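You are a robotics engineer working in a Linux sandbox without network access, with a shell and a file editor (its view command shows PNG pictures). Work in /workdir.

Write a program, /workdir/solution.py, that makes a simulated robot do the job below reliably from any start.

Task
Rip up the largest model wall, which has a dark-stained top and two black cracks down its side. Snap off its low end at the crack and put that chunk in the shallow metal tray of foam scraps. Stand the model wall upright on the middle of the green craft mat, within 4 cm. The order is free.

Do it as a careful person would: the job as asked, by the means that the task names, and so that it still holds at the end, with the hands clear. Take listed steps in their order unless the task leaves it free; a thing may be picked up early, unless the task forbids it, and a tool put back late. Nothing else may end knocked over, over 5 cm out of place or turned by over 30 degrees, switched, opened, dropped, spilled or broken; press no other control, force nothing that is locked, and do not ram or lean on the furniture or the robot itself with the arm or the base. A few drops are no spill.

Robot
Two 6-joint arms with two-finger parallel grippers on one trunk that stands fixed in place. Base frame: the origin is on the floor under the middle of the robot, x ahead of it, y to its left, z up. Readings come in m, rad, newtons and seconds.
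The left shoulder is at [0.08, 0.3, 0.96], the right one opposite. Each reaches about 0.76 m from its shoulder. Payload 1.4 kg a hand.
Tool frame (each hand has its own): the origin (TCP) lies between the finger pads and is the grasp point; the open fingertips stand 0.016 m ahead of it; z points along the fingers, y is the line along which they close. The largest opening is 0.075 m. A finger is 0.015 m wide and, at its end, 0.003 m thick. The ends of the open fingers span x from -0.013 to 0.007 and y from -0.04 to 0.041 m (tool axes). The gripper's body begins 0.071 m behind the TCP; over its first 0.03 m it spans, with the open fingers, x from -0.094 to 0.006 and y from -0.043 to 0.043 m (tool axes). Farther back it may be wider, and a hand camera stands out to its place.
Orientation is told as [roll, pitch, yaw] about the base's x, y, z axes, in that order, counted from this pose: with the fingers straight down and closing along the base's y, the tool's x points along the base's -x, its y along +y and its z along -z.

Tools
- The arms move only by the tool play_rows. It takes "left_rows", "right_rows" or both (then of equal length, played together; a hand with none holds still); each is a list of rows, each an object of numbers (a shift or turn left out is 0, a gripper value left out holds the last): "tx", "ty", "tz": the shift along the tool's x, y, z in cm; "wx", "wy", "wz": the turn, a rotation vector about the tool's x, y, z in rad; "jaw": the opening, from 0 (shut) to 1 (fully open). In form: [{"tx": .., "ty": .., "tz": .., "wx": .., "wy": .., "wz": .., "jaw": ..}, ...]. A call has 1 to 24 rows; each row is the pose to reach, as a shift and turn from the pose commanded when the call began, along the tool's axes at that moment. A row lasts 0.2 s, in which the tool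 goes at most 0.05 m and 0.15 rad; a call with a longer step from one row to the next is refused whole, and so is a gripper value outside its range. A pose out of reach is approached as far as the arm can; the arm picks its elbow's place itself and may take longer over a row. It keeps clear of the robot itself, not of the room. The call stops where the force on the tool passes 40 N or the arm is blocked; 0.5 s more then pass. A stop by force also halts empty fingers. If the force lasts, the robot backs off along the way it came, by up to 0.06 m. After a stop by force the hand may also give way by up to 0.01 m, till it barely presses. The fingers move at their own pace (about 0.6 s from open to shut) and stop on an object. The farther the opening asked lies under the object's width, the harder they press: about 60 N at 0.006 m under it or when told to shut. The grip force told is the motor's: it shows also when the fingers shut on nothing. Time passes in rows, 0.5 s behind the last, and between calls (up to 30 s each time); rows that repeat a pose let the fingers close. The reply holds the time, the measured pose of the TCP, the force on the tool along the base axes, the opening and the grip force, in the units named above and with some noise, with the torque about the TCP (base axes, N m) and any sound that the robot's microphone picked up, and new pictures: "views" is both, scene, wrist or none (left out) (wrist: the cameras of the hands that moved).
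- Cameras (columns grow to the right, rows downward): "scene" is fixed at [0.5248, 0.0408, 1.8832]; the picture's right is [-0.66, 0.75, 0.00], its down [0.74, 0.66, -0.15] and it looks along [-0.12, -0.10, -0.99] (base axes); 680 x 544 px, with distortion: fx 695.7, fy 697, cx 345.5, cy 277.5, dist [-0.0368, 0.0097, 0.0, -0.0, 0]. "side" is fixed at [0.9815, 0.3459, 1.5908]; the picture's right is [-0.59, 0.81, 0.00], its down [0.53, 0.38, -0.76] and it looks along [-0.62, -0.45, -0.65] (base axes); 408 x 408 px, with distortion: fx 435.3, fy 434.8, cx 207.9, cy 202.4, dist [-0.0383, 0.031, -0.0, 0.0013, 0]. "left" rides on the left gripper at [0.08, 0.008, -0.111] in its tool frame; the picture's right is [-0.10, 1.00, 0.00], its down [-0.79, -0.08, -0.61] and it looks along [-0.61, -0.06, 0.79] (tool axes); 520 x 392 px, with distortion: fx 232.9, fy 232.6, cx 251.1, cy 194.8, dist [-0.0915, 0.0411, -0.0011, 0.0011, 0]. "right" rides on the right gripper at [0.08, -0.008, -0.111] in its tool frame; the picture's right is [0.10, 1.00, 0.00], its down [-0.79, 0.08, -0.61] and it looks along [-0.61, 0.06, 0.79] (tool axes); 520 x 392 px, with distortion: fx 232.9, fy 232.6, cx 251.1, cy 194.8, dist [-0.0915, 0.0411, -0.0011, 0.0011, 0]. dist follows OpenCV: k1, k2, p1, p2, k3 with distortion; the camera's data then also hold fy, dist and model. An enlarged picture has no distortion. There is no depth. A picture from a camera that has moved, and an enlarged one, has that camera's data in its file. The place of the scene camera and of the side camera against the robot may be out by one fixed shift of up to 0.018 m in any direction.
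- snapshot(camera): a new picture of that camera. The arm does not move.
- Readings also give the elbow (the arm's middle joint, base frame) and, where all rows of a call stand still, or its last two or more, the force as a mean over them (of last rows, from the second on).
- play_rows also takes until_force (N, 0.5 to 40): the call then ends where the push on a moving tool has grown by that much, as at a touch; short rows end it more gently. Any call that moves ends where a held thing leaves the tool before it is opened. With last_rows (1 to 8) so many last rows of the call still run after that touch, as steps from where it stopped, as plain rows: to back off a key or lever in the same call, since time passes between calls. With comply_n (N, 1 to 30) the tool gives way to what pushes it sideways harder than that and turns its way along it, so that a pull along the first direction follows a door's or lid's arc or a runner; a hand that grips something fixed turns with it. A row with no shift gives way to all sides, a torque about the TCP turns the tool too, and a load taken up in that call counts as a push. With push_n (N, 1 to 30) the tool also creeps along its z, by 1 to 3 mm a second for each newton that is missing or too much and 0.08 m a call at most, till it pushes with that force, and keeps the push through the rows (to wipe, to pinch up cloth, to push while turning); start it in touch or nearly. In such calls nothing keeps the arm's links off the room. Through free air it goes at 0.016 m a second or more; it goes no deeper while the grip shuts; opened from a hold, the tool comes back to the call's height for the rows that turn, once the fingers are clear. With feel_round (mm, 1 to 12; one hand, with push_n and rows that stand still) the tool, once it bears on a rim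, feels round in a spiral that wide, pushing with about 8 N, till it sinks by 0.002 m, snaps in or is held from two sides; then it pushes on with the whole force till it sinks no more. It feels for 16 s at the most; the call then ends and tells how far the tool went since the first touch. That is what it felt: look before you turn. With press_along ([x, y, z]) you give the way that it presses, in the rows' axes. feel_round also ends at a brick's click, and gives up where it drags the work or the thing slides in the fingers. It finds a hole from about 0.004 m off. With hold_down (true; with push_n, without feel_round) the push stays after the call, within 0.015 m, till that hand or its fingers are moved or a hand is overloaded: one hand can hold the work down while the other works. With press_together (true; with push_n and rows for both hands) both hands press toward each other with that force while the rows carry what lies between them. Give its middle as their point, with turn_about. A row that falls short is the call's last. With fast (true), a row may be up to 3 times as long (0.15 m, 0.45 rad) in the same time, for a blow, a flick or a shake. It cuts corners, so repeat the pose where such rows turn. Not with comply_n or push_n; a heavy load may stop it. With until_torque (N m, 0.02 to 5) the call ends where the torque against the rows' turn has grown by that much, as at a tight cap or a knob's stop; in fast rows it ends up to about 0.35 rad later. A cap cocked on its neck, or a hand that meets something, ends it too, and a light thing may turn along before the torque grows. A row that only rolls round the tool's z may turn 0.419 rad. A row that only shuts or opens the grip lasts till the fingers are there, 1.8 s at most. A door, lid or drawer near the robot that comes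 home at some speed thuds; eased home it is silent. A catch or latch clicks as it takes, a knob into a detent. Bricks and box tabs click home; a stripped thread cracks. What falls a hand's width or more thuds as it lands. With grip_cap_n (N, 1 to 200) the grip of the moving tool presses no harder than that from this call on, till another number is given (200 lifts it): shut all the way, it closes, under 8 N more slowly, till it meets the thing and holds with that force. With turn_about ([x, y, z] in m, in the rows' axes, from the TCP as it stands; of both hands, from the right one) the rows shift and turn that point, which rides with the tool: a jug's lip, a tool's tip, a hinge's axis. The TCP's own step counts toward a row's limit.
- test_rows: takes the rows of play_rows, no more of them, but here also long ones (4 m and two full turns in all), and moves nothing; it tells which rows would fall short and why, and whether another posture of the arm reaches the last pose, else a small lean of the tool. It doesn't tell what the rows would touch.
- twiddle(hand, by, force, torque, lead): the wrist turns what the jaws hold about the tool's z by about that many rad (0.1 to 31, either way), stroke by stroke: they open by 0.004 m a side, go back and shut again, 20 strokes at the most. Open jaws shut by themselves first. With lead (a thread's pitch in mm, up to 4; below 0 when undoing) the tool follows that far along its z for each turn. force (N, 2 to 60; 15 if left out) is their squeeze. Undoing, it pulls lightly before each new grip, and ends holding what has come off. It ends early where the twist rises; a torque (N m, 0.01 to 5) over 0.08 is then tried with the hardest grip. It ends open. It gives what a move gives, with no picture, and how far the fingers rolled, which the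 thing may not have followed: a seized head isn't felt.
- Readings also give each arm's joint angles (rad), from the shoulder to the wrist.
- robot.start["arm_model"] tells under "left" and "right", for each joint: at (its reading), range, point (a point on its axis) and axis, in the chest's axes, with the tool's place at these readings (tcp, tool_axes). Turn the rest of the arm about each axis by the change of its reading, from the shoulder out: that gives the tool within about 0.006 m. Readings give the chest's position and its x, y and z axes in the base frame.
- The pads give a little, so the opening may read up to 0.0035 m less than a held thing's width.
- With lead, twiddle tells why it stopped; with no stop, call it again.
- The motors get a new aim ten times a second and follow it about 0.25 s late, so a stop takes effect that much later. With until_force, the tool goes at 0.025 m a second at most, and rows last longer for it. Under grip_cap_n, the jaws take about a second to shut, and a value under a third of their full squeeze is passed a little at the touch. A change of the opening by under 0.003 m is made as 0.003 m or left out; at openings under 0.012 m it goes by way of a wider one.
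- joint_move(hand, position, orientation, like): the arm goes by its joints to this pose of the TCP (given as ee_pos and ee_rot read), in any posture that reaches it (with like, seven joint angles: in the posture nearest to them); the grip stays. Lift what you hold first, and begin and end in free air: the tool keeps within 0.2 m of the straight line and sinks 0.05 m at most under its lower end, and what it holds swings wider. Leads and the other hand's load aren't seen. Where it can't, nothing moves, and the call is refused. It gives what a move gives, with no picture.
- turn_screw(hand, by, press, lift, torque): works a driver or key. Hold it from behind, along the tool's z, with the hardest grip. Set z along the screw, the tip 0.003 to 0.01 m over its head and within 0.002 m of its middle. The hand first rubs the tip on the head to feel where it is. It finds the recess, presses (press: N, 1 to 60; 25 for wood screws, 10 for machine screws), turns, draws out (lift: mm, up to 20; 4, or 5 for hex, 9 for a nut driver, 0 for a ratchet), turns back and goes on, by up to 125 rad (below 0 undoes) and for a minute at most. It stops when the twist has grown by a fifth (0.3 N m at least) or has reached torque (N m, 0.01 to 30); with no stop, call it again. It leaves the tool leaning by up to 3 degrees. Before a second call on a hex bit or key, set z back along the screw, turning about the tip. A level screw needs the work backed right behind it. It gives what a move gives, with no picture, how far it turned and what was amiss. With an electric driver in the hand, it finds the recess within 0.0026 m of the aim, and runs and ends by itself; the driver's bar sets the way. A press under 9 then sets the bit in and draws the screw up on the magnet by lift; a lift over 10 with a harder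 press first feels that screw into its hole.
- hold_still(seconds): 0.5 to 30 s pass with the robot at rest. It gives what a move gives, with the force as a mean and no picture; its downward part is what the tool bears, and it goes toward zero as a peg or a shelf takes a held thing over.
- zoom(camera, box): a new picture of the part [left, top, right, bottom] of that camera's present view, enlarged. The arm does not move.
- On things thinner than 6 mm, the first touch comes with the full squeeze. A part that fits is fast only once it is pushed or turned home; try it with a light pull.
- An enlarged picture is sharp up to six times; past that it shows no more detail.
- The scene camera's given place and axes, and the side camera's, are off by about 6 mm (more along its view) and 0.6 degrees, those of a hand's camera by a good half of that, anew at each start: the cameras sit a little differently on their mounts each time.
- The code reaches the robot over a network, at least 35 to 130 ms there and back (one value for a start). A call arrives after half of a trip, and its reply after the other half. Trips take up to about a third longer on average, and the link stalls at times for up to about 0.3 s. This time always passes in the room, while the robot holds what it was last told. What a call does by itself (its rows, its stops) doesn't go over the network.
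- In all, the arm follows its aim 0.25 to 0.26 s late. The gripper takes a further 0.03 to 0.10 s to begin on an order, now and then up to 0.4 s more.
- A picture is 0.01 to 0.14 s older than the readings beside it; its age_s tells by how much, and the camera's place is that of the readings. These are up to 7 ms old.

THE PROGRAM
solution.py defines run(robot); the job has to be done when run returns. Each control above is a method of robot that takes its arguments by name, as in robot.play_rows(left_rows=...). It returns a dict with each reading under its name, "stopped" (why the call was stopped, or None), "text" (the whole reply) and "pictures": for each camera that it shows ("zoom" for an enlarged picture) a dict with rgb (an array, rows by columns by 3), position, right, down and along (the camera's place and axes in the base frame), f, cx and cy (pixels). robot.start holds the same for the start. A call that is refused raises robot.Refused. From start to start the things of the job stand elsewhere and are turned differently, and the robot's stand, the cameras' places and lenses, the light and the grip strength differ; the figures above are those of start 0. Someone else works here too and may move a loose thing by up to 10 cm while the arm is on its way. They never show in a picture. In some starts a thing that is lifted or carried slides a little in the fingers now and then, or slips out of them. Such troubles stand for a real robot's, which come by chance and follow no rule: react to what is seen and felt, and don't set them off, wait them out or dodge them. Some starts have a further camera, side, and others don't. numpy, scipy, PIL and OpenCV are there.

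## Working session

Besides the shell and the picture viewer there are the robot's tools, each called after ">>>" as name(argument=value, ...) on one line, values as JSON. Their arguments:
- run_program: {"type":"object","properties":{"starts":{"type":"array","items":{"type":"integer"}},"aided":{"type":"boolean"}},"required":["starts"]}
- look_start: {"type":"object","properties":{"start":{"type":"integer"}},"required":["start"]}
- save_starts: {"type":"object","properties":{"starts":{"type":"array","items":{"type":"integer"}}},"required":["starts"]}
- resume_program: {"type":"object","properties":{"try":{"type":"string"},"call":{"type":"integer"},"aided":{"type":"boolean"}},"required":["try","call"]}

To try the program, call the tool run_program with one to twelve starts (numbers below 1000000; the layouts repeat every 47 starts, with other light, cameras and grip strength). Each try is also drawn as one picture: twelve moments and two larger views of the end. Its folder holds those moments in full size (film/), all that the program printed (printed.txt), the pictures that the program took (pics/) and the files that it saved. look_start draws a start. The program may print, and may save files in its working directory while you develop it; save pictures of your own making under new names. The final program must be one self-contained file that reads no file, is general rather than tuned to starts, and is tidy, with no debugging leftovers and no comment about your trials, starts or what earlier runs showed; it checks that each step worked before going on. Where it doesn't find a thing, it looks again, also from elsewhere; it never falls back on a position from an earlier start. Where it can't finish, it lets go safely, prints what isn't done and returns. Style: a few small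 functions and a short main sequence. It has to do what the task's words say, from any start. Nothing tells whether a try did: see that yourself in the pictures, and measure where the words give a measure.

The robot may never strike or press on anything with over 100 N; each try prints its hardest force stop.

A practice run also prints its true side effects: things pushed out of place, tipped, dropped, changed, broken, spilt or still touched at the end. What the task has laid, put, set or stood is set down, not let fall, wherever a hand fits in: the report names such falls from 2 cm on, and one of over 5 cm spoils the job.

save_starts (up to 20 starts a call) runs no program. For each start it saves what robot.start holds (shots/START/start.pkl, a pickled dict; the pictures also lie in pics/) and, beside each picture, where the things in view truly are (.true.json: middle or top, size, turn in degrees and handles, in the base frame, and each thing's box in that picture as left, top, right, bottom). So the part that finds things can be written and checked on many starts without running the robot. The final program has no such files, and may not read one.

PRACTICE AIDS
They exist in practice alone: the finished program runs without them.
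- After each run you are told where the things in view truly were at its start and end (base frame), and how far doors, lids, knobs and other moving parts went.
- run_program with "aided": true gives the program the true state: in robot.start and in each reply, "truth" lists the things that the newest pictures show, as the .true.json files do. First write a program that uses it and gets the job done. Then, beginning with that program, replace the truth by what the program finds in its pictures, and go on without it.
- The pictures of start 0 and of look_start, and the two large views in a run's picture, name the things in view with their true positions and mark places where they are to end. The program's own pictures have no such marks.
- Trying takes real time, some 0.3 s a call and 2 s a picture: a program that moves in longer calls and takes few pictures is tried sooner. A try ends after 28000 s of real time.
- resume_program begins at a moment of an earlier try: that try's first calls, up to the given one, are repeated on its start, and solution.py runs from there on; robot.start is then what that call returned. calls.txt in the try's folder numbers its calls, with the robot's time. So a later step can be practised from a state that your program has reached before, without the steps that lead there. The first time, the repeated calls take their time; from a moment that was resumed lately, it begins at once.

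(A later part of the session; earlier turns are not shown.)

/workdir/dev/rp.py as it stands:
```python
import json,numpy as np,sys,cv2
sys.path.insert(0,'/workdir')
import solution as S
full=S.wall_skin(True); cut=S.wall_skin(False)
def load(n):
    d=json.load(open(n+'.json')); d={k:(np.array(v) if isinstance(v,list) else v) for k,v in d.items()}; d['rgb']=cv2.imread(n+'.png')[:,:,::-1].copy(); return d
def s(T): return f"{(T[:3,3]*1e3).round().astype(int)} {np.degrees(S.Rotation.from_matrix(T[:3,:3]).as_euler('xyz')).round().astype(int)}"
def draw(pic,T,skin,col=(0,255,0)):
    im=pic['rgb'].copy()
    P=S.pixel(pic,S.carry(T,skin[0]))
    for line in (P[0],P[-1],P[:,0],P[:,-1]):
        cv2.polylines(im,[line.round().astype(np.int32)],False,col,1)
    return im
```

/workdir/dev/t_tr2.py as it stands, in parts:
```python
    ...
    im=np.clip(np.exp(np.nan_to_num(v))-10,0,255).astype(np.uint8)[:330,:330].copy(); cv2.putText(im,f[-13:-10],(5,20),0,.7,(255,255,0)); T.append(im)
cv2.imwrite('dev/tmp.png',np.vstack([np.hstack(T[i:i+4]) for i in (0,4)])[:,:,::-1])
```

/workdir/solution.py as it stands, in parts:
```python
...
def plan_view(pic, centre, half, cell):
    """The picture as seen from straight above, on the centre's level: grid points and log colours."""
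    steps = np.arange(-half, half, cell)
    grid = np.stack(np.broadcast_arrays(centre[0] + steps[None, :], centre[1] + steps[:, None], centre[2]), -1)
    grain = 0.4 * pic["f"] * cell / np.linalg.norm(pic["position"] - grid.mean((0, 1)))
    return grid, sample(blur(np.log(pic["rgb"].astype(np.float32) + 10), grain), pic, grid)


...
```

View /workdir/runs/087_start168/film.png

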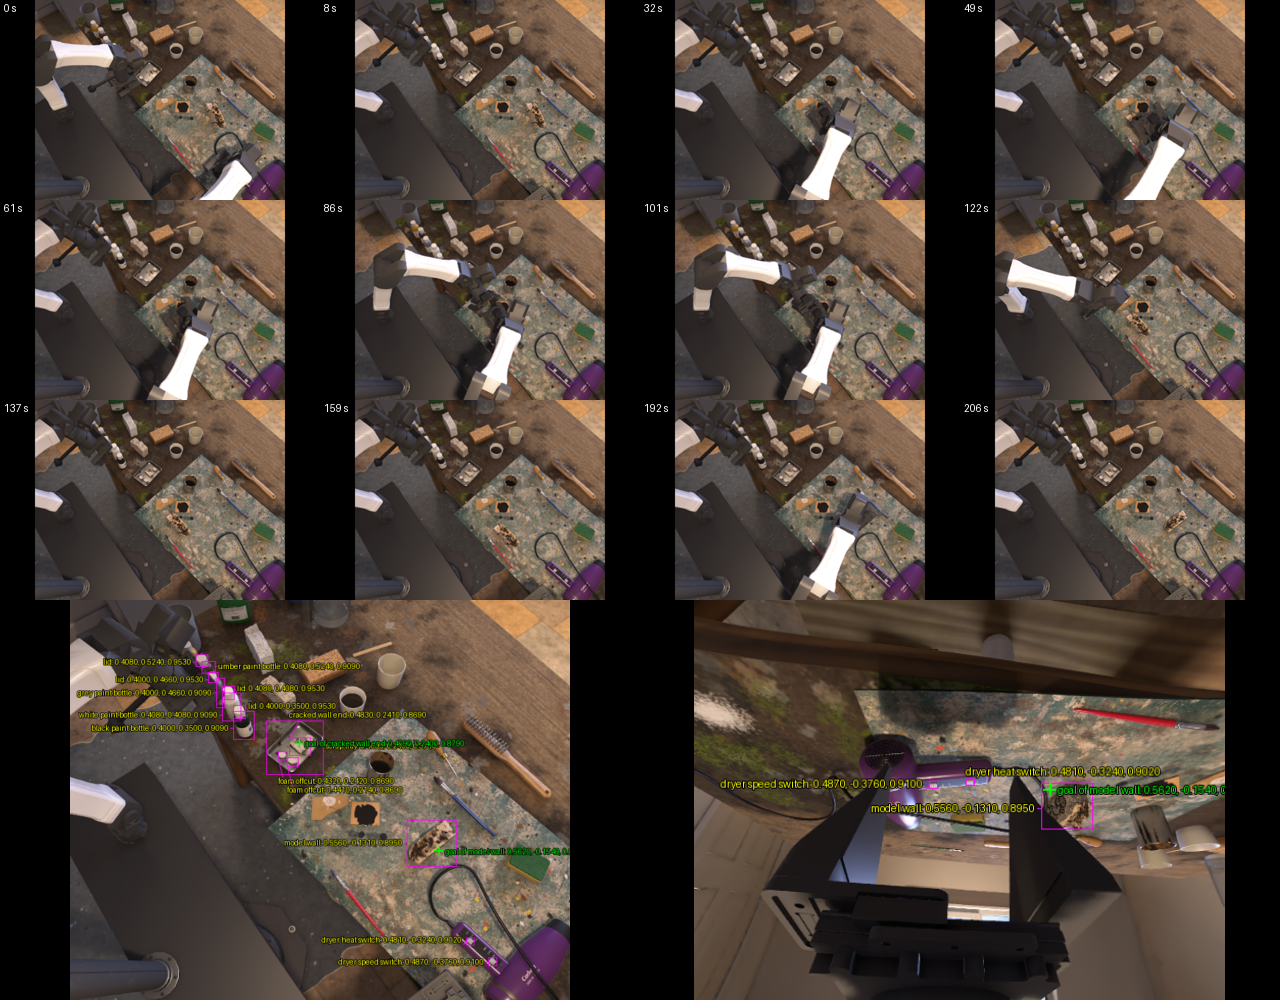

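View /workdir/runs/087_start167/film.png

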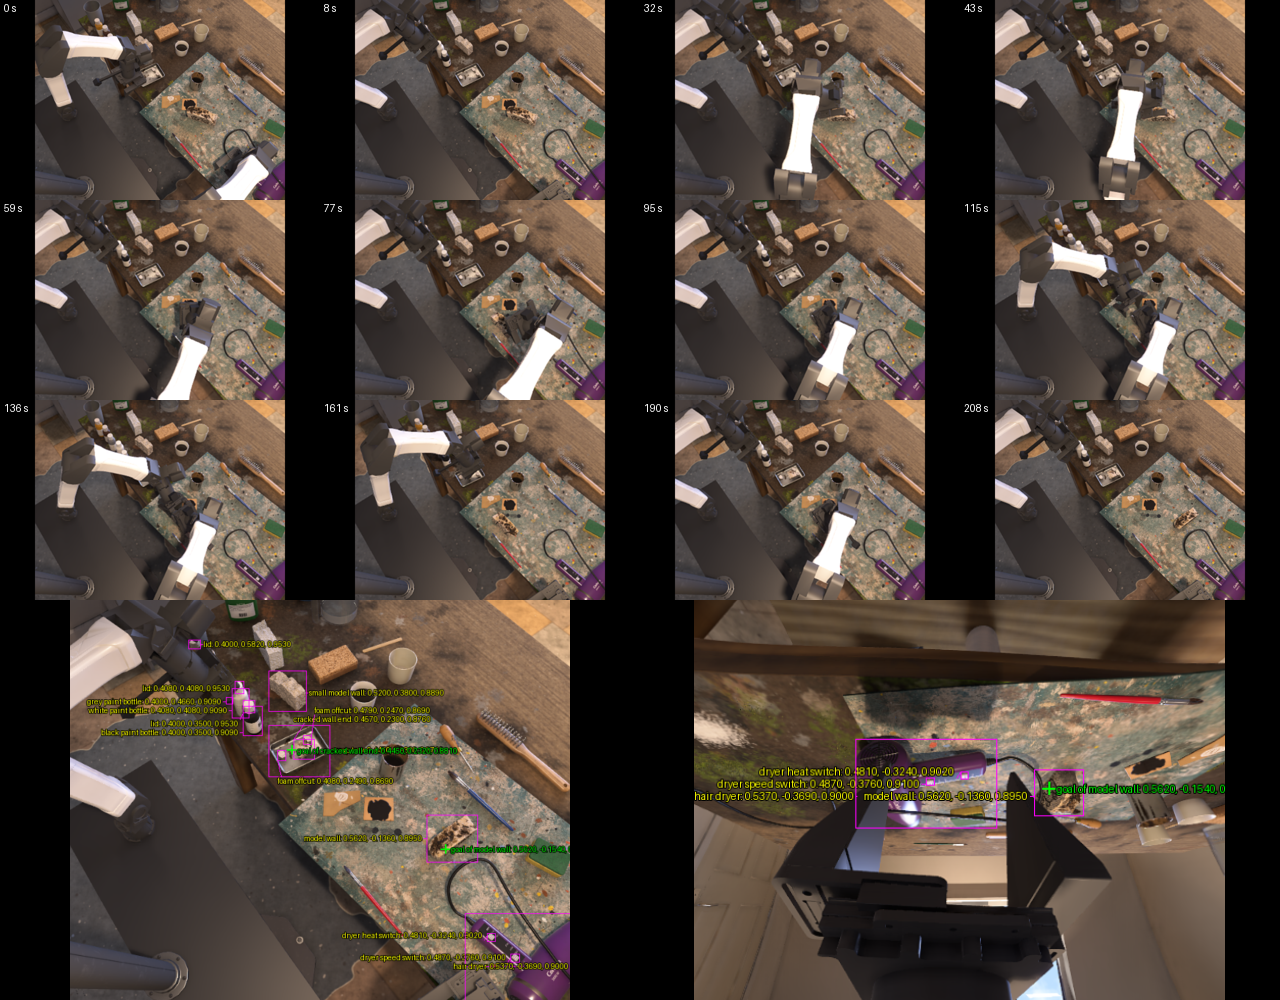

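>>> run_program(starts=[169,170,171,172,173,174,175,176,177,178,179,180])

```text
start 169: the program ran to its end; ended at 161 s after 115 calls; force stops 0; side effects: none; picture: runs/088_start169/film.png
truly, at the start (base frame, m): cracked wall end middle [0.447, -0.078, 0.88], turned -80.0 degrees; scrap tray middle [0.443, 0.142, 0.871], turned -76.0 degrees; model wall middle [0.458, -0.141, 0.895], turned -80.0 degrees; middle of the craft mat top [0.612, -0.254, 0.863], turned 90.0 degrees; red paint brush middle [0.409, -0.232, 0.867], turned 91.0 degrees; white paint bottle middle [0.458, 0.308, 0.909], turned 77.0 degrees; black paint bottle middle [0.45, 0.25, 0.909], turned 65.0 degrees; grey paint bottle middle [0.45, 0.366, 0.909], turned 89.0 degrees; lid middle [0.458, 0.308, 0.953], turned 77.0 degrees; lid middle [0.45, 0.25, 0.953], turned 65.0 degrees; lid middle [0.45, 0.366, 0.953], turned 89.0 degrees; foam offcut middle [0.416, 0.166, 0.869], turned -166.0 degrees; foam offcut middle [0.444, 0.179, 0.869], turned -165.0 degrees; umber paint bottle middle [0.458, 0.424, 0.909], turned 101.0 degrees; lid middle [0.458, 0.424, 0.953], turned 101.0 degrees; ochre paint bottle middle [0.45, 0.482, 0.909], turned 113.0 degrees
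truly, at the end (base frame, m): cracked wall end middle [0.436, 0.152, 0.881], turned -55.0 degrees; scrap tray middle [0.442, 0.142, 0.871], turned -76.0 degrees; model wall middle [0.613, -0.24, 0.895], turned -178.0 degrees; middle of the craft mat top [0.612, -0.254, 0.863], turned 90.0 degrees; lid middle [0.45, 0.366, 0.953], turned 89.0 degrees; lid middle [0.458, 0.308, 0.953], turned 77.0 degrees; lid middle [0.458, 0.424, 0.953], turned 101.0 degrees; grey paint bottle middle [0.45, 0.366, 0.909], turned 89.0 degrees; lid middle [0.45, 0.25, 0.953], turned 65.0 degrees; white paint bottle middle [0.458, 0.308, 0.909], turned 77.0 degrees; umber paint bottle middle [0.458, 0.424, 0.909], turned 101.0 degrees; black paint bottle middle [0.45, 0.25, 0.909], turned 65.0 degrees; ochre paint bottle middle [0.45, 0.482, 0.909], turned 113.0 degrees; red paint brush middle [0.409, -0.232, 0.867], turned 91.0 degrees; dryer heat switch middle [0.531, -0.424, 0.902], slid to 0.01 (shut 0.0, open 0.02); foam offcut middle [0.439, 0.182, 0.869], turned -166.0 degrees
truly, parts that move: dryer heat switch slides from 0 (shut) to 20 (open) mm: 10 at the start, 10 to 10 on the way, 10 at the end; dryer speed switch slides from 0 (shut) to 20 (open) mm: 0 at the start, 0 to 0 on the way, 0 at the end
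Trouble: stopped in row 16 (right hand): the held thing left the tool; the commanded pose is now the measured one

start 170: the program ran to its end; ended at 177 s after 127 calls; force stops 0; side effects: none; picture: runs/088_start170/film.png
truly, at the start (base frame, m): cracked wall end middle [0.563, -0.07, 0.88], turned -169.0 degrees; scrap tray middle [0.456, 0.246, 0.871], turned 172.0 degrees; model wall middle [0.5, -0.081, 0.895], turned -169.0 degrees; middle of the craft mat top [0.562, -0.154, 0.863], turned 90.0 degrees; dryer heat switch middle [0.481, -0.324, 0.902], slid to 0.01 (shut 0.0, open 0.02); foam offcut middle [0.418, 0.262, 0.869], turned 82.0 degrees; black paint bottle middle [0.4, 0.35, 0.909], turned 65.0 degrees; lid middle [0.4, 0.35, 0.953], turned 65.0 degrees; hair dryer middle [0.537, -0.369, 0.9], turned 6.0 degrees; red paint brush middle [0.359, -0.132, 0.867], turned 91.0 degrees; foam offcut middle [0.489, 0.261, 0.869], turned 82.0 degrees; foam offcut middle [0.49, 0.231, 0.869], turned 82.0 degrees; white paint bottle middle [0.408, 0.408, 0.909], turned 77.0 degrees; lid middle [0.408, 0.408, 0.953], turned 77.0 degrees; craft mat middle [0.562, -0.154, 0.861], turned 90.0 degrees; long palette middle [0.443, 0.084, 0.864], turned 90.0 degrees
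truly, at the end (base frame, m): cracked wall end middle [0.478, 0.235, 0.878], turned -9.0 degrees; scrap tray middle [0.453, 0.247, 0.871], turned 173.0 degrees; model wall middle [0.559, -0.143, 0.895], turned -176.0 degrees; middle of the craft mat top [0.562, -0.154, 0.863], turned 90.0 degrees; lid middle [0.4, 0.35, 0.953], turned 65.0 degrees; lid middle [0.408, 0.408, 0.953], turned 77.0 degrees; black paint bottle middle [0.4, 0.35, 0.909], turned 65.0 degrees; lid middle [0.4, 0.466, 0.953], turned 89.0 degrees; white paint bottle middle [0.408, 0.408, 0.909], turned 77.0 degrees; grey paint bottle middle [0.4, 0.466, 0.909], turned 89.0 degrees; lid middle [0.408, 0.524, 0.953], turned 101.0 degrees; dryer speed switch middle [0.487, -0.376, 0.91], slid to 0.0 (shut 0.0, open 0.02); foam offcut middle [0.416, 0.263, 0.869], turned 83.0 degrees; dryer heat switch middle [0.481, -0.324, 0.902], slid to 0.01 (shut 0.0, open 0.02); umber paint bottle middle [0.408, 0.524, 0.909], turned 101.0 degrees; lid middle [0.4, 0.582, 0.953], turned 113.0 degrees
truly, parts that move: dryer heat switch slides from 0 (shut) to 20 (open) mm: 10 at the start, 10 to 10 on the way, 10 at the end; dryer speed switch slides from 0 (shut) to 20 (open) mm: 0 at the start, 0 to 0 on the way, 0 at the end

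start 171: the program ran to its end; ended at 214 s after 141 calls; force stops 0; side effects: wash card was pushed out of place; picture: runs/088_start171/film.png
truly, at the start (base frame, m): cracked wall end middle [0.551, -0.052, 0.88], turned -99.0 degrees; scrap tray middle [0.512, 0.236, 0.871], turned 7.0 degrees; model wall middle [0.542, -0.115, 0.895], turned -99.0 degrees; middle of the craft mat top [0.562, -0.154, 0.863], turned 90.0 degrees; dryer heat switch middle [0.481, -0.324, 0.902], slid to 0.01 (shut 0.0, open 0.02); foam offcut middle [0.476, 0.241, 0.869], turned -83.0 degrees; foam offcut middle [0.38, 0.132, 0.861], turned 140.0 degrees; foam offcut middle [0.485, 0.213, 0.869], turned -83.0 degrees; black paint bottle middle [0.4, 0.35, 0.909], turned 65.0 degrees; lid middle [0.4, 0.35, 0.953], turned 65.0 degrees; long palette middle [0.443, 0.084, 0.864], turned 90.0 degrees; foam offcut middle [0.553, 0.23, 0.869], turned -83.0 degrees; hair dryer middle [0.537, -0.369, 0.9], turned 6.0 degrees; red paint brush middle [0.359, -0.132, 0.867], turned 91.0 degrees; white paint bottle middle [0.408, 0.408, 0.909], turned 77.0 degrees; lid middle [0.408, 0.408, 0.953], turned 77.0 degrees
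truly, at the end (base frame, m): cracked wall end middle [0.537, 0.248, 0.876], turned 25.0 degrees; scrap tray middle [0.512, 0.236, 0.871], turned 7.0 degrees; model wall middle [0.563, -0.134, 0.895], turned 178.0 degrees; middle of the craft mat top [0.562, -0.154, 0.863], turned 90.0 degrees; lid middle [0.4, 0.35, 0.953], turned 65.0 degrees; lid middle [0.408, 0.408, 0.953], turned 77.0 degrees; black paint bottle middle [0.4, 0.35, 0.909], turned 65.0 degrees; lid middle [0.4, 0.466, 0.953], turned 89.0 degrees; white paint bottle middle [0.408, 0.408, 0.909], turned 77.0 degrees; grey paint bottle middle [0.4, 0.466, 0.909], turned 89.0 degrees; lid middle [0.408, 0.524, 0.953], turned 101.0 degrees; dryer speed switch middle [0.487, -0.376, 0.91], slid to 0.0 (shut 0.0, open 0.02); dryer heat switch middle [0.481, -0.324, 0.902], slid to 0.01 (shut 0.0, open 0.02); umber paint bottle middle [0.408, 0.524, 0.909], turned 101.0 degrees; lid middle [0.4, 0.582, 0.953], turned 113.0 degrees; small model wall middle [0.52, 0.38, 0.889], turned -84.0 degrees
truly, parts that move: dryer heat switch slides from 0 (shut) to 20 (open) mm: 10 at the start, 10 to 10 on the way, 10 at the end; dryer speed switch slides from 0 (shut) to 20 (open) mm: 0 at the start, 0 to 0 on the way, 0 at the end

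start 172: the program ran to its end; ended at 190 s after 127 calls; force stops 0; side effects: none; picture: runs/088_start172/film.png
truly, at the start (base frame, m): cracked wall end middle [0.455, -0.057, 0.88], turned 10.0 degrees; scrap tray middle [0.485, 0.191, 0.871], turned 82.0 degrees; model wall middle [0.518, -0.046, 0.897], turned 10.0 degrees; middle of the craft mat top [0.662, -0.204, 0.863], turned 90.0 degrees; red paint brush middle [0.459, -0.182, 0.867], turned 91.0 degrees; black paint bottle middle [0.5, 0.3, 0.909], turned 65.0 degrees; dryer heat switch middle [0.581, -0.374, 0.902], slid to 0.01 (shut 0.0, open 0.02); lid middle [0.5, 0.3, 0.953], turned 65.0 degrees; foam offcut middle [0.501, 0.229, 0.869], turned -8.0 degrees; white paint bottle middle [0.508, 0.358, 0.909], turned 77.0 degrees; foam offcut middle [0.47, 0.157, 0.869], turned -8.0 degrees; lid middle [0.508, 0.358, 0.953], turned 77.0 degrees; grey paint bottle middle [0.5, 0.416, 0.909], turned 89.0 degrees; dryer speed switch middle [0.587, -0.426, 0.91], slid to 0.0 (shut 0.0, open 0.02); lid middle [0.5, 0.416, 0.953], turned 89.0 degrees; foam offcut middle [0.5, 0.158, 0.869], turned -8.0 degrees
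truly, at the end (base frame, m): cracked wall end middle [0.484, 0.183, 0.881], turned 61.0 degrees; scrap tray middle [0.486, 0.191, 0.871], turned 82.0 degrees; model wall middle [0.656, -0.186, 0.895], turned -178.0 degrees; middle of the craft mat top [0.662, -0.204, 0.863], turned 90.0 degrees; lid middle [0.508, 0.358, 0.953], turned 77.0 degrees; lid middle [0.5, 0.416, 0.953], turned 89.0 degrees; lid middle [0.5, 0.3, 0.953], turned 65.0 degrees; white paint bottle middle [0.508, 0.358, 0.909], turned 77.0 degrees; grey paint bottle middle [0.5, 0.416, 0.909], turned 89.0 degrees; black paint bottle middle [0.5, 0.3, 0.909], turned 65.0 degrees; lid middle [0.508, 0.474, 0.953], turned 101.0 degrees; umber paint bottle middle [0.508, 0.474, 0.909], turned 101.0 degrees; lid middle [0.5, 0.532, 0.953], turned 113.0 degrees; foam offcut middle [0.502, 0.229, 0.869], turned -8.0 degrees; ochre paint bottle middle [0.5, 0.532, 0.909], turned 113.0 degrees; red paint brush middle [0.459, -0.182, 0.867], turned 91.0 degrees
truly, parts that move: dryer heat switch slides from 0 (shut) to 20 (open) mm: 10 at the start, 10 to 10 on the way, 10 at the end; dryer speed switch slides from 0 (shut) to 20 (open) mm: 0 at the start, 0 to 0 on the way, 0 at the end

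start 173: the program ran to its end; ended at 274 s after 172 calls; force stops 0; side effects: none; picture: runs/088_start173/film.png
truly, at the start (base frame, m): cracked wall end middle [0.57, -0.119, 0.88], turned 118.0 degrees; scrap tray middle [0.592, 0.207, 0.871], turned -92.0 degrees; model wall middle [0.54, -0.062, 0.895], turned 118.0 degrees; middle of the craft mat top [0.662, -0.204, 0.863], turned 90.0 degrees; red paint brush middle [0.459, -0.182, 0.867], turned 91.0 degrees; black paint bottle middle [0.5, 0.3, 0.909], turned 65.0 degrees; dryer heat switch middle [0.581, -0.374, 0.902], slid to 0.01 (shut 0.0, open 0.02); lid middle [0.5, 0.3, 0.953], turned 65.0 degrees; white paint bottle middle [0.508, 0.358, 0.909], turned 77.0 degrees; lid middle [0.508, 0.358, 0.953], turned 77.0 degrees; grey paint bottle middle [0.5, 0.416, 0.909], turned 89.0 degrees; dryer speed switch middle [0.587, -0.426, 0.91], slid to 0.0 (shut 0.0, open 0.02); umber paint bottle middle [0.508, 0.474, 0.909], turned 101.0 degrees; foam offcut middle [0.573, 0.238, 0.869], turned 178.0 degrees; craft mat middle [0.662, -0.204, 0.861], turned 90.0 degrees; hair dryer middle [0.637, -0.419, 0.9], turned 6.0 degrees
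truly, at the end (base frame, m): cracked wall end middle [0.586, 0.201, 0.881], turned 40.0 degrees; scrap tray middle [0.592, 0.207, 0.871], turned -92.0 degrees; model wall middle [0.659, -0.182, 0.895], turned -178.0 degrees; middle of the craft mat top [0.662, -0.204, 0.863], turned 90.0 degrees; lid middle [0.508, 0.358, 0.953], turned 77.0 degrees; lid middle [0.5, 0.416, 0.953], turned 89.0 degrees; lid middle [0.5, 0.3, 0.953], turned 65.0 degrees; grey paint bottle middle [0.5, 0.416, 0.909], turned 89.0 degrees; white paint bottle middle [0.508, 0.358, 0.909], turned 77.0 degrees; black paint bottle middle [0.5, 0.3, 0.909], turned 65.0 degrees; lid middle [0.508, 0.474, 0.953], turned 101.0 degrees; lid middle [0.5, 0.532, 0.953], turned 113.0 degrees; ochre paint bottle middle [0.5, 0.532, 0.909], turned 113.0 degrees; red paint brush middle [0.459, -0.182, 0.867], turned 91.0 degrees; dryer heat switch middle [0.581, -0.374, 0.902], slid to 0.01 (shut 0.0, open 0.02); dryer speed switch middle [0.587, -0.426, 0.91], slid to 0.0 (shut 0.0, open 0.02)
truly, parts that move: dryer heat switch slides from 0 (shut) to 20 (open) mm: 10 at the start, 10 to 10 on the way, 10 at the end; dryer speed switch slides from 0 (shut) to 20 (open) mm: 0 at the start, 0 to 0 on the way, 0 at the end
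Trouble: stopped in row 24 (right hand): the held thing left the tool; the commanded pose is now the measured one
Trouble: stopped in row 6 (right hand): the held thing left the tool; the commanded pose is now the measured one

start 174: the program ran to its end; ended at 241 s after 163 calls; force stops 0; side effects: none; picture: runs/088_start174/film.png
truly, at the start (base frame, m): cracked wall end middle [0.461, -0.041, 0.882], turned 1.0 degrees; scrap tray middle [0.405, 0.258, 0.871], turned -174.0 degrees; model wall middle [0.525, -0.041, 0.896], turned 1.0 degrees; middle of the craft mat top [0.562, -0.154, 0.863], turned 90.0 degrees; foam offcut middle [0.364, 0.264, 0.869], turned 96.0 degrees; foam offcut middle [0.441, 0.252, 0.869], turned 97.0 degrees; foam offcut middle [0.433, 0.281, 0.869], turned 96.0 degrees; dryer heat switch middle [0.481, -0.324, 0.902], slid to 0.01 (shut 0.0, open 0.02); foam offcut middle [0.38, 0.132, 0.861], turned 140.0 degrees; dryer speed switch middle [0.487, -0.376, 0.91], slid to 0.0 (shut 0.0, open 0.02); black paint bottle middle [0.4, 0.35, 0.909], turned 65.0 degrees; lid middle [0.4, 0.35, 0.953], turned 65.0 degrees; long palette middle [0.443, 0.084, 0.864], turned 90.0 degrees; hair dryer middle [0.537, -0.369, 0.9], turned 6.0 degrees; red paint brush middle [0.359, -0.132, 0.867], turned 91.0 degrees; white paint bottle middle [0.408, 0.408, 0.909], turned 77.0 degrees
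truly, at the end (base frame, m): cracked wall end middle [0.398, 0.255, 0.881], turned 9.0 degrees; scrap tray middle [0.409, 0.257, 0.871], turned -173.0 degrees; model wall middle [0.558, -0.149, 0.895], turned -177.0 degrees; middle of the craft mat top [0.562, -0.154, 0.863], turned 90.0 degrees; lid middle [0.4, 0.35, 0.953], turned 65.0 degrees; lid middle [0.408, 0.408, 0.953], turned 77.0 degrees; black paint bottle middle [0.4, 0.35, 0.909], turned 65.0 degrees; lid middle [0.4, 0.466, 0.953], turned 89.0 degrees; white paint bottle middle [0.408, 0.408, 0.909], turned 77.0 degrees; grey paint bottle middle [0.4, 0.466, 0.909], turned 89.0 degrees; foam offcut middle [0.368, 0.263, 0.869], turned 97.0 degrees; foam offcut middle [0.437, 0.28, 0.869], turned 97.0 degrees; dryer speed switch middle [0.487, -0.376, 0.91], slid to 0.0 (shut 0.0, open 0.02); umber paint bottle middle [0.408, 0.524, 0.909], turned 101.0 degrees; dryer heat switch middle [0.481, -0.324, 0.902], slid to 0.01 (shut 0.0, open 0.02); foam offcut middle [0.446, 0.251, 0.869], turned 97.0 degrees
truly, parts that move: dryer heat switch slides from 0 (shut) to 20 (open) mm: 10 at the start, 10 to 10 on the way, 10 at the end; dryer speed switch slides from 0 (shut) to 20 (open) mm: 0 at the start, 0 to 0 on the way, 0 at the end
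Trouble: stopped in row 10 (left hand): the held thing left the tool; the commanded pose is now the measured one

start 175: the program ran to its end; ended at 177 s after 129 calls; force stops 0; side effects: none; picture: runs/088_start175/film.png
truly, at the start (base frame, m): cracked wall end middle [0.521, -0.066, 0.88], turned -121.0 degrees; scrap tray middle [0.455, 0.198, 0.871], turned 19.0 degrees; model wall middle [0.488, -0.121, 0.895], turned -121.0 degrees; middle of the craft mat top [0.612, -0.204, 0.863], turned 90.0 degrees; red paint brush middle [0.409, -0.182, 0.867], turned 91.0 degrees; black paint bottle middle [0.45, 0.3, 0.909], turned 65.0 degrees; dryer heat switch middle [0.531, -0.374, 0.902], slid to 0.01 (shut 0.0, open 0.02); foam offcut middle [0.418, 0.196, 0.869], turned -71.0 degrees; lid middle [0.45, 0.3, 0.953], turned 65.0 degrees; white paint bottle middle [0.458, 0.358, 0.909], turned 77.0 degrees; lid middle [0.458, 0.358, 0.953], turned 77.0 degrees; foam offcut middle [0.433, 0.17, 0.869], turned -71.0 degrees; dryer speed switch middle [0.537, -0.426, 0.91], slid to 0.0 (shut 0.0, open 0.02); grey paint bottle middle [0.45, 0.416, 0.909], turned 89.0 degrees; lid middle [0.45, 0.416, 0.953], turned 89.0 degrees; foam offcut middle [0.496, 0.2, 0.869], turned -71.0 degrees
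truly, at the end (base frame, m): cracked wall end middle [0.456, 0.213, 0.881], turned 29.0 degrees; scrap tray middle [0.453, 0.203, 0.871], turned 22.0 degrees; model wall middle [0.598, -0.189, 0.895], turned -178.0 degrees; middle of the craft mat top [0.612, -0.204, 0.863], turned 90.0 degrees; lid middle [0.458, 0.358, 0.953], turned 77.0 degrees; lid middle [0.45, 0.416, 0.953], turned 89.0 degrees; lid middle [0.45, 0.3, 0.953], turned 65.0 degrees; white paint bottle middle [0.458, 0.358, 0.909], turned 77.0 degrees; grey paint bottle middle [0.45, 0.416, 0.909], turned 89.0 degrees; lid middle [0.458, 0.474, 0.953], turned 101.0 degrees; black paint bottle middle [0.45, 0.3, 0.909], turned 65.0 degrees; umber paint bottle middle [0.458, 0.474, 0.909], turned 101.0 degrees; lid middle [0.45, 0.532, 0.953], turned 113.0 degrees; ochre paint bottle middle [0.45, 0.532, 0.909], turned 113.0 degrees; foam offcut middle [0.416, 0.199, 0.869], turned -68.0 degrees; dryer heat switch middle [0.531, -0.374, 0.902], slid to 0.01 (shut 0.0, open 0.02)
truly, parts that move: dryer heat switch slides from 0 (shut) to 20 (open) mm: 10 at the start, 10 to 10 on the way, 10 at the end; dryer speed switch slides from 0 (shut) to 20 (open) mm: 0 at the start, 0 to 0 on the way, 0 at the end

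start 176: the program ran to its end; ended at 177 s after 131 calls; force stops 0; side effects: none; picture: runs/088_start176/film.png
truly, at the start (base frame, m): cracked wall end middle [0.547, -0.118, 0.88], turned -172.0 degrees; scrap tray middle [0.562, 0.197, 0.871], turned 89.0 degrees; model wall middle [0.484, -0.126, 0.895], turned -172.0 degrees; middle of the craft mat top [0.562, -0.204, 0.863], turned 90.0 degrees; black paint bottle middle [0.4, 0.3, 0.909], turned 65.0 degrees; lid middle [0.4, 0.3, 0.953], turned 65.0 degrees; dryer heat switch middle [0.481, -0.374, 0.902], slid to 0.01 (shut 0.0, open 0.02); red paint brush middle [0.359, -0.182, 0.867], turned 91.0 degrees; white paint bottle middle [0.408, 0.358, 0.909], turned 77.0 degrees; foam offcut middle [0.38, 0.082, 0.861], turned 140.0 degrees; dryer speed switch middle [0.487, -0.426, 0.91], slid to 0.0 (shut 0.0, open 0.02); small model wall middle [0.52, 0.33, 0.889], turned -84.0 degrees; foam offcut middle [0.551, 0.162, 0.869], turned -1.0 degrees; foam offcut middle [0.573, 0.237, 0.869], turned -1.0 degrees; craft mat middle [0.562, -0.204, 0.861], turned 90.0 degrees; grey paint bottle middle [0.4, 0.416, 0.909], turned 89.0 degrees
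truly, at the end (base frame, m): cracked wall end middle [0.556, 0.192, 0.881], turned 42.0 degrees; scrap tray middle [0.562, 0.197, 0.871], turned 89.0 degrees; model wall middle [0.553, -0.196, 0.895], turned -178.0 degrees; middle of the craft mat top [0.562, -0.204, 0.863], turned 90.0 degrees; lid middle [0.408, 0.358, 0.953], turned 77.0 degrees; lid middle [0.4, 0.416, 0.953], turned 89.0 degrees; lid middle [0.4, 0.3, 0.953], turned 65.0 degrees; white paint bottle middle [0.408, 0.358, 0.909], turned 77.0 degrees; grey paint bottle middle [0.4, 0.416, 0.909], turned 89.0 degrees; black paint bottle middle [0.4, 0.3, 0.909], turned 65.0 degrees; lid middle [0.408, 0.474, 0.953], turned 101.0 degrees; umber paint bottle middle [0.408, 0.474, 0.909], turned 101.0 degrees; lid middle [0.4, 0.532, 0.953], turned 113.0 degrees; dryer heat switch middle [0.481, -0.374, 0.902], slid to 0.01 (shut 0.0, open 0.02); dryer speed switch middle [0.487, -0.426, 0.91], slid to 0.0 (shut 0.0, open 0.02); ochre paint bottle middle [0.4, 0.532, 0.909], turned 113.0 degrees
truly, parts that move: dryer heat switch slides from 0 (shut) to 20 (open) mm: 10 at the start, 10 to 10 on the way, 10 at the end; dryer speed switch slides from 0 (shut) to 20 (open) mm: 0 at the start, 0 to 0 on the way, 0 at the end

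start 177: the program ran to its end; ended at 190 s after 135 calls; force stops 0; side effects: none; picture: runs/088_start177/film.png
truly, at the start (base frame, m): cracked wall end middle [0.663, -0.036, 0.88], turned -109.0 degrees; scrap tray middle [0.549, 0.236, 0.871], turned -176.0 degrees; model wall middle [0.641, -0.097, 0.895], turned -109.0 degrees; middle of the craft mat top [0.612, -0.154, 0.863], turned 90.0 degrees; dryer heat switch middle [0.531, -0.324, 0.902], slid to 0.01 (shut 0.0, open 0.02); black paint bottle middle [0.45, 0.35, 0.909], turned 65.0 degrees; lid middle [0.45, 0.35, 0.953], turned 65.0 degrees; red paint brush middle [0.409, -0.132, 0.867], turned 91.0 degrees; white paint bottle middle [0.458, 0.408, 0.909], turned 77.0 degrees; lid middle [0.458, 0.408, 0.953], turned 77.0 degrees; foam offcut middle [0.509, 0.244, 0.869], turned 94.0 degrees; hair dryer middle [0.587, -0.369, 0.9], turned 6.0 degrees; grey paint bottle middle [0.45, 0.466, 0.909], turned 89.0 degrees; lid middle [0.45, 0.466, 0.953], turned 89.0 degrees; craft mat middle [0.612, -0.154, 0.861], turned 90.0 degrees; umber paint bottle middle [0.458, 0.524, 0.909], turned 101.0 degrees
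truly, at the end (base frame, m): cracked wall end middle [0.573, 0.227, 0.877], turned 3.0 degrees; scrap tray middle [0.549, 0.236, 0.871], turned -176.0 degrees; model wall middle [0.62, -0.139, 0.895], turned -178.0 degrees; lid middle [0.45, 0.35, 0.953], turned 65.0 degrees; lid middle [0.458, 0.408, 0.953], turned 77.0 degrees; black paint bottle middle [0.45, 0.35, 0.909], turned 65.0 degrees; lid middle [0.45, 0.466, 0.953], turned 89.0 degrees; white paint bottle middle [0.458, 0.408, 0.909], turned 77.0 degrees; grey paint bottle middle [0.45, 0.466, 0.909], turned 89.0 degrees; lid middle [0.458, 0.524, 0.953], turned 101.0 degrees; umber paint bottle middle [0.458, 0.524, 0.909], turned 101.0 degrees; dryer speed switch middle [0.537, -0.376, 0.91], slid to 0.0 (shut 0.0, open 0.02); dryer heat switch middle [0.531, -0.324, 0.902], slid to 0.01 (shut 0.0, open 0.02); foam offcut middle [0.509, 0.244, 0.869], turned 94.0 degrees; red paint brush middle [0.409, -0.132, 0.867], turned 91.0 degrees; small model wall middle [0.57, 0.38, 0.889], turned -84.0 degrees
truly, parts that move: dryer heat switch slides from 0 (shut) to 20 (open) mm: 10 at the start, 10 to 10 on the way, 10 at the end; dryer speed switch slides from 0 (shut) to 20 (open) mm: 0 at the start, 0 to 0 on the way, 0 at the end

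start 178: the program ran to its end; ended at 202 s after 139 calls; force stops 0; side effects: none; picture: runs/088_start178/film.png
truly, at the start (base frame, m): cracked wall end middle [0.629, -0.079, 0.88], turned 179.0 degrees; scrap tray middle [0.543, 0.233, 0.871], turned -16.0 degrees; model wall middle [0.565, -0.077, 0.895], turned 179.0 degrees; middle of the craft mat top [0.612, -0.154, 0.863], turned 90.0 degrees; black paint bottle middle [0.45, 0.35, 0.909], turned 65.0 degrees; dryer speed switch middle [0.537, -0.376, 0.91], slid to 0.0 (shut 0.0, open 0.02); lid middle [0.45, 0.35, 0.953], turned 65.0 degrees; red paint brush middle [0.409, -0.132, 0.867], turned 91.0 degrees; white paint bottle middle [0.458, 0.408, 0.909], turned 77.0 degrees; lid middle [0.458, 0.408, 0.953], turned 77.0 degrees; foam offcut middle [0.512, 0.253, 0.869], turned -106.0 degrees; hair dryer middle [0.587, -0.369, 0.9], turned 6.0 degrees; foam offcut middle [0.508, 0.223, 0.869], turned -106.0 degrees; grey paint bottle middle [0.45, 0.466, 0.909], turned 89.0 degrees; lid middle [0.45, 0.466, 0.953], turned 89.0 degrees; craft mat middle [0.612, -0.154, 0.861], turned 90.0 degrees
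truly, at the end (base frame, m): cracked wall end middle [0.542, 0.236, 0.881], turned -18.0 degrees; scrap tray middle [0.544, 0.233, 0.871], turned -16.0 degrees; model wall middle [0.605, -0.13, 0.895], turned 178.0 degrees; middle of the craft mat top [0.612, -0.154, 0.863], turned 90.0 degrees; lid middle [0.45, 0.35, 0.953], turned 65.0 degrees; lid middle [0.458, 0.408, 0.953], turned 77.0 degrees; lid middle [0.45, 0.466, 0.953], turned 89.0 degrees; black paint bottle middle [0.45, 0.35, 0.909], turned 65.0 degrees; white paint bottle middle [0.458, 0.408, 0.909], turned 77.0 degrees; grey paint bottle middle [0.45, 0.466, 0.909], turned 89.0 degrees; lid middle [0.458, 0.524, 0.953], turned 101.0 degrees; umber paint bottle middle [0.458, 0.524, 0.909], turned 101.0 degrees; dryer speed switch middle [0.537, -0.376, 0.91], slid to 0.0 (shut 0.0, open 0.02); dryer heat switch middle [0.531, -0.324, 0.902], slid to 0.01 (shut 0.0, open 0.02); lid middle [0.45, 0.582, 0.953], turned 113.0 degrees; foam offcut middle [0.513, 0.252, 0.869], turned -106.0 degrees
truly, parts that move: dryer speed switch slides from 0 (shut) to 20 (open) mm: 0 at the start, 0 to 0 on the way, 0 at the end; dryer heat switch slides from 0 (shut) to 20 (open) mm: 10 at the start, 10 to 10 on the way, 10 at the end
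Trouble: the wall is not where it was

start 179: the program ran to its end; ended at 232 s after 160 calls; force stops 0; side effects: none; picture: runs/088_start179/film.png
truly, at the start (base frame, m): cracked wall end middle [0.591, -0.152, 0.88], turned 19.0 degrees; scrap tray middle [0.523, 0.19, 0.871], turned 22.0 degrees; model wall middle [0.652, -0.13, 0.895], turned 19.0 degrees; middle of the craft mat top [0.662, -0.204, 0.863], turned 90.0 degrees; red paint brush middle [0.459, -0.182, 0.867], turned 91.0 degrees; black paint bottle middle [0.5, 0.3, 0.909], turned 65.0 degrees; dryer heat switch middle [0.581, -0.374, 0.902], slid to 0.01 (shut 0.0, open 0.02); lid middle [0.5, 0.3, 0.953], turned 65.0 degrees; white paint bottle middle [0.508, 0.358, 0.909], turned 77.0 degrees; foam offcut middle [0.486, 0.186, 0.869], turned -68.0 degrees; lid middle [0.508, 0.358, 0.953], turned 77.0 degrees; grey paint bottle middle [0.5, 0.416, 0.909], turned 89.0 degrees; dryer speed switch middle [0.587, -0.426, 0.91], slid to 0.0 (shut 0.0, open 0.02); lid middle [0.5, 0.416, 0.953], turned 89.0 degrees; foam offcut middle [0.502, 0.16, 0.869], turned -68.0 degrees; umber paint bottle middle [0.508, 0.474, 0.909], turned 101.0 degrees
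truly, at the end (base frame, m): cracked wall end middle [0.511, 0.187, 0.881], turned 20.0 degrees; scrap tray middle [0.523, 0.19, 0.871], turned 22.0 degrees; model wall middle [0.659, -0.185, 0.895], turned 179.0 degrees; middle of the craft mat top [0.662, -0.204, 0.863], turned 90.0 degrees; lid middle [0.508, 0.358, 0.953], turned 77.0 degrees; lid middle [0.5, 0.416, 0.953], turned 89.0 degrees; lid middle [0.5, 0.3, 0.953], turned 65.0 degrees; white paint bottle middle [0.508, 0.358, 0.909], turned 77.0 degrees; grey paint bottle middle [0.5, 0.416, 0.909], turned 89.0 degrees; black paint bottle middle [0.5, 0.3, 0.909], turned 65.0 degrees; lid middle [0.508, 0.474, 0.953], turned 101.0 degrees; umber paint bottle middle [0.508, 0.474, 0.909], turned 101.0 degrees; lid middle [0.5, 0.532, 0.953], turned 113.0 degrees; ochre paint bottle middle [0.5, 0.532, 0.909], turned 113.0 degrees; foam offcut middle [0.487, 0.186, 0.869], turned -68.0 degrees; red paint brush middle [0.459, -0.182, 0.867], turned 91.0 degrees
truly, parts that move: dryer heat switch slides from 0 (shut) to 20 (open) mm: 10 at the start, 10 to 10 on the way, 10 at the end; dryer speed switch slides from 0 (shut) to 20 (open) mm: 0 at the start, 0 to 0 on the way, 0 at the end

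start 180: the program ran to its end; ended at 201 s after 142 calls; force stops 0; side effects: none; picture: runs/088_start180/film.png
truly, at the start (base frame, m): cracked wall end middle [0.599, -0.138, 0.88], turned -166.0 degrees; scrap tray middle [0.511, 0.202, 0.871], turned 164.0 degrees; model wall middle [0.537, -0.154, 0.895], turned -166.0 degrees; middle of the craft mat top [0.612, -0.204, 0.863], turned 90.0 degrees; red paint brush middle [0.409, -0.182, 0.867], turned 91.0 degrees; black paint bottle middle [0.45, 0.3, 0.909], turned 65.0 degrees; dryer heat switch middle [0.531, -0.374, 0.902], slid to 0.01 (shut 0.0, open 0.02); lid middle [0.45, 0.3, 0.953], turned 65.0 degrees; white paint bottle middle [0.458, 0.358, 0.909], turned 77.0 degrees; lid middle [0.458, 0.358, 0.953], turned 77.0 degrees; grey paint bottle middle [0.45, 0.416, 0.909], turned 89.0 degrees; foam offcut middle [0.476, 0.223, 0.869], turned 74.0 degrees; dryer speed switch middle [0.537, -0.426, 0.91], slid to 0.0 (shut 0.0, open 0.02); lid middle [0.45, 0.416, 0.953], turned 89.0 degrees; umber paint bottle middle [0.458, 0.474, 0.909], turned 101.0 degrees; craft mat middle [0.612, -0.204, 0.861], turned 90.0 degrees
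truly, at the end (base frame, m): cracked wall end middle [0.505, 0.205, 0.881], turned -19.0 degrees; scrap tray middle [0.511, 0.202, 0.871], turned 164.0 degrees; model wall middle [0.61, -0.195, 0.895], turned 180.0 degrees; middle of the craft mat top [0.612, -0.204, 0.863], turned 90.0 degrees; lid middle [0.458, 0.358, 0.953], turned 77.0 degrees; lid middle [0.45, 0.3, 0.953], turned 65.0 degrees; lid middle [0.45, 0.416, 0.953], turned 89.0 degrees; white paint bottle middle [0.458, 0.358, 0.909], turned 77.0 degrees; black paint bottle middle [0.45, 0.3, 0.909], turned 65.0 degrees; grey paint bottle middle [0.45, 0.416, 0.909], turned 89.0 degrees; lid middle [0.458, 0.474, 0.953], turned 101.0 degrees; umber paint bottle middle [0.458, 0.474, 0.909], turned 101.0 degrees; lid middle [0.45, 0.532, 0.953], turned 113.0 degrees; ochre paint bottle middle [0.45, 0.532, 0.909], turned 113.0 degrees; dryer heat switch middle [0.531, -0.374, 0.902], slid to 0.01 (shut 0.0, open 0.02); red paint brush middle [0.409, -0.182, 0.867], turned 91.0 degrees
truly, parts that move: dryer heat switch slides from 0 (shut) to 20 (open) mm: 10 at the start, 10 to 10 on the way, 10 at the end; dryer speed switch slides from 0 (shut) to 20 (open) mm: 0 at the start, 0 to 0 on the way, 0 at the end
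Trouble: stopped in row 24 (right hand): the held thing left the tool; the commanded pose is now the measured one
```

```bash
cd /workdir && cmp solution.py dev/sol_087.py && echo same; ls runs/088_start171/pics | grep png | tr '\n' ' '; ls runs/088_start171/film | tr '\n' ' '; head -c 1500 runs/088_start171/calls.txt
python3 - <<'E'
import glob,cv2,numpy as np,json
import sys; sys.path.insert(0,'dev')
from rp import *
fs=sorted(glob.glob('runs/088_start171/pics/*_scene.png'))
ims=[]
for f in fs:
    pic=load(f[:-4])
    grid,view=S.plan_view(pic,np.array([0.49,-0.04,0.863]),0.18,0.001)
    im=np.nan_to_num(np.exp(view)-10).clip(0,255).astype(np.uint8)[::-1,:,::-1].copy()
    cv2.putText(im,f[-13:-10],(3,14),0,0.5,(0,255,255),1); ims.append(im)
while len(ims)%4: ims.append(0*ims[0])
cv2.imwrite('dev/tmp.png',np.vstack([np.hstack(ims[i:i+4]) for i in range(0,len(ims),4)]))
E
```

```text
same
000_left.png 000_right.png 000_scene.png 000_side.png 006_scene.png 007_right.png 008_left.png 009_scene.png 012_right.png 016_scene.png 018_right.png 021_right.png 025_scene.png 028_right.png 030_right.png 032_right.png 058_scene.png 059_scene.png 061_right.png 065_scene.png 067_right.png 070_right.png 079_left.png 082_left.png 085_left.png 088_left.png 126_scene.png 128_left.png 138_scene.png 139_scene.png 142_right.png 144_right.png 167_scene.png 00_0s.png 01_8s.png 02_31s.png 03_44s.png 04_69s.png 05_77s.png 06_99s.png 07_118s.png 08_147s.png 09_168s.png 10_194s.png 11_214s.png 1 2.0 s play_rows
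2 3.2 s play_rows
3 5.2 s play_rows
4 6.9 s play_rows
5 6.9 s snapshot
6 7.8 s snapshot
7 7.9 s snapshot
8 8.0 s snapshot
9 15.0 s play_rows
10 15.1 s snapshot
11 18.5 s play_rows
12 22.3 s play_rows
13 22.4 s snapshot
14 27.1 s play_rows
15 27.2 s snapshot
16 30.6 s play_rows
17 30.6 s snapshot
18 32.5 s play_rows
19 36.5 s play_rows
20 36.6 s snapshot
21 43.9 s play_rows
22 44.0 s snapshot
23 46.6 s play_rows
24 46.7 s snapshot
25 48.1 s play_rows
26 48.3 s snapshot
27 49.5 s play_rows
28 51.1 s play_rows
29 51.9 s play_rows
30 52.7 s play_rows
31 53.5 s play_rows
32 54.3 s play_rows
33 58.2 s play_rows
34 59.5 s play_rows
35 62.7 s play_rows
36 63.4 s play_rows
37 64.2 s play_rows
38 65.0 s play_rows
39 65.8 s play_rows
40 66.6 s play_rows
41 67.4 s play_rows
42 68.2 s play_rows
43 69.5 s play_rows
44 70.4 s play_rows
45 72.4 s play_rows
46 76.4 s play_rows
47 76.5 s snapshot
48 77.3 s snapshot
49 82.2 s play_rows
50 82.2 s snapshot
51 85.1 s play_rows
52 89.2 s play_rows
53 89.3 s snapshot
54 94.2 s play_rows
55 94.3 s snapshot
56 96.8 s play_rows
57 96.9 s snapshot
58 97.8 s play_rows
59 99.4 s play_rows
60 100.2 s play_rows
61 103.5 s play_rows
62 104.8 s play_rows
63 108.8 s play_rows
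64 108.9 s snapshot
65 112.5 s play_rows
66 112.6 s snapshot
67 114.8 s play_rows
68 115.6 s play_rows
69 115.7 s snapshot
70 116.6 s play_rows
71 117.3 s play_rows
72 117.4 s snapshot
73 118.5 s play_rows
74 119.2 s play_rows
75 120.2 s play_rows
76 121.0 s play_rows
77
```

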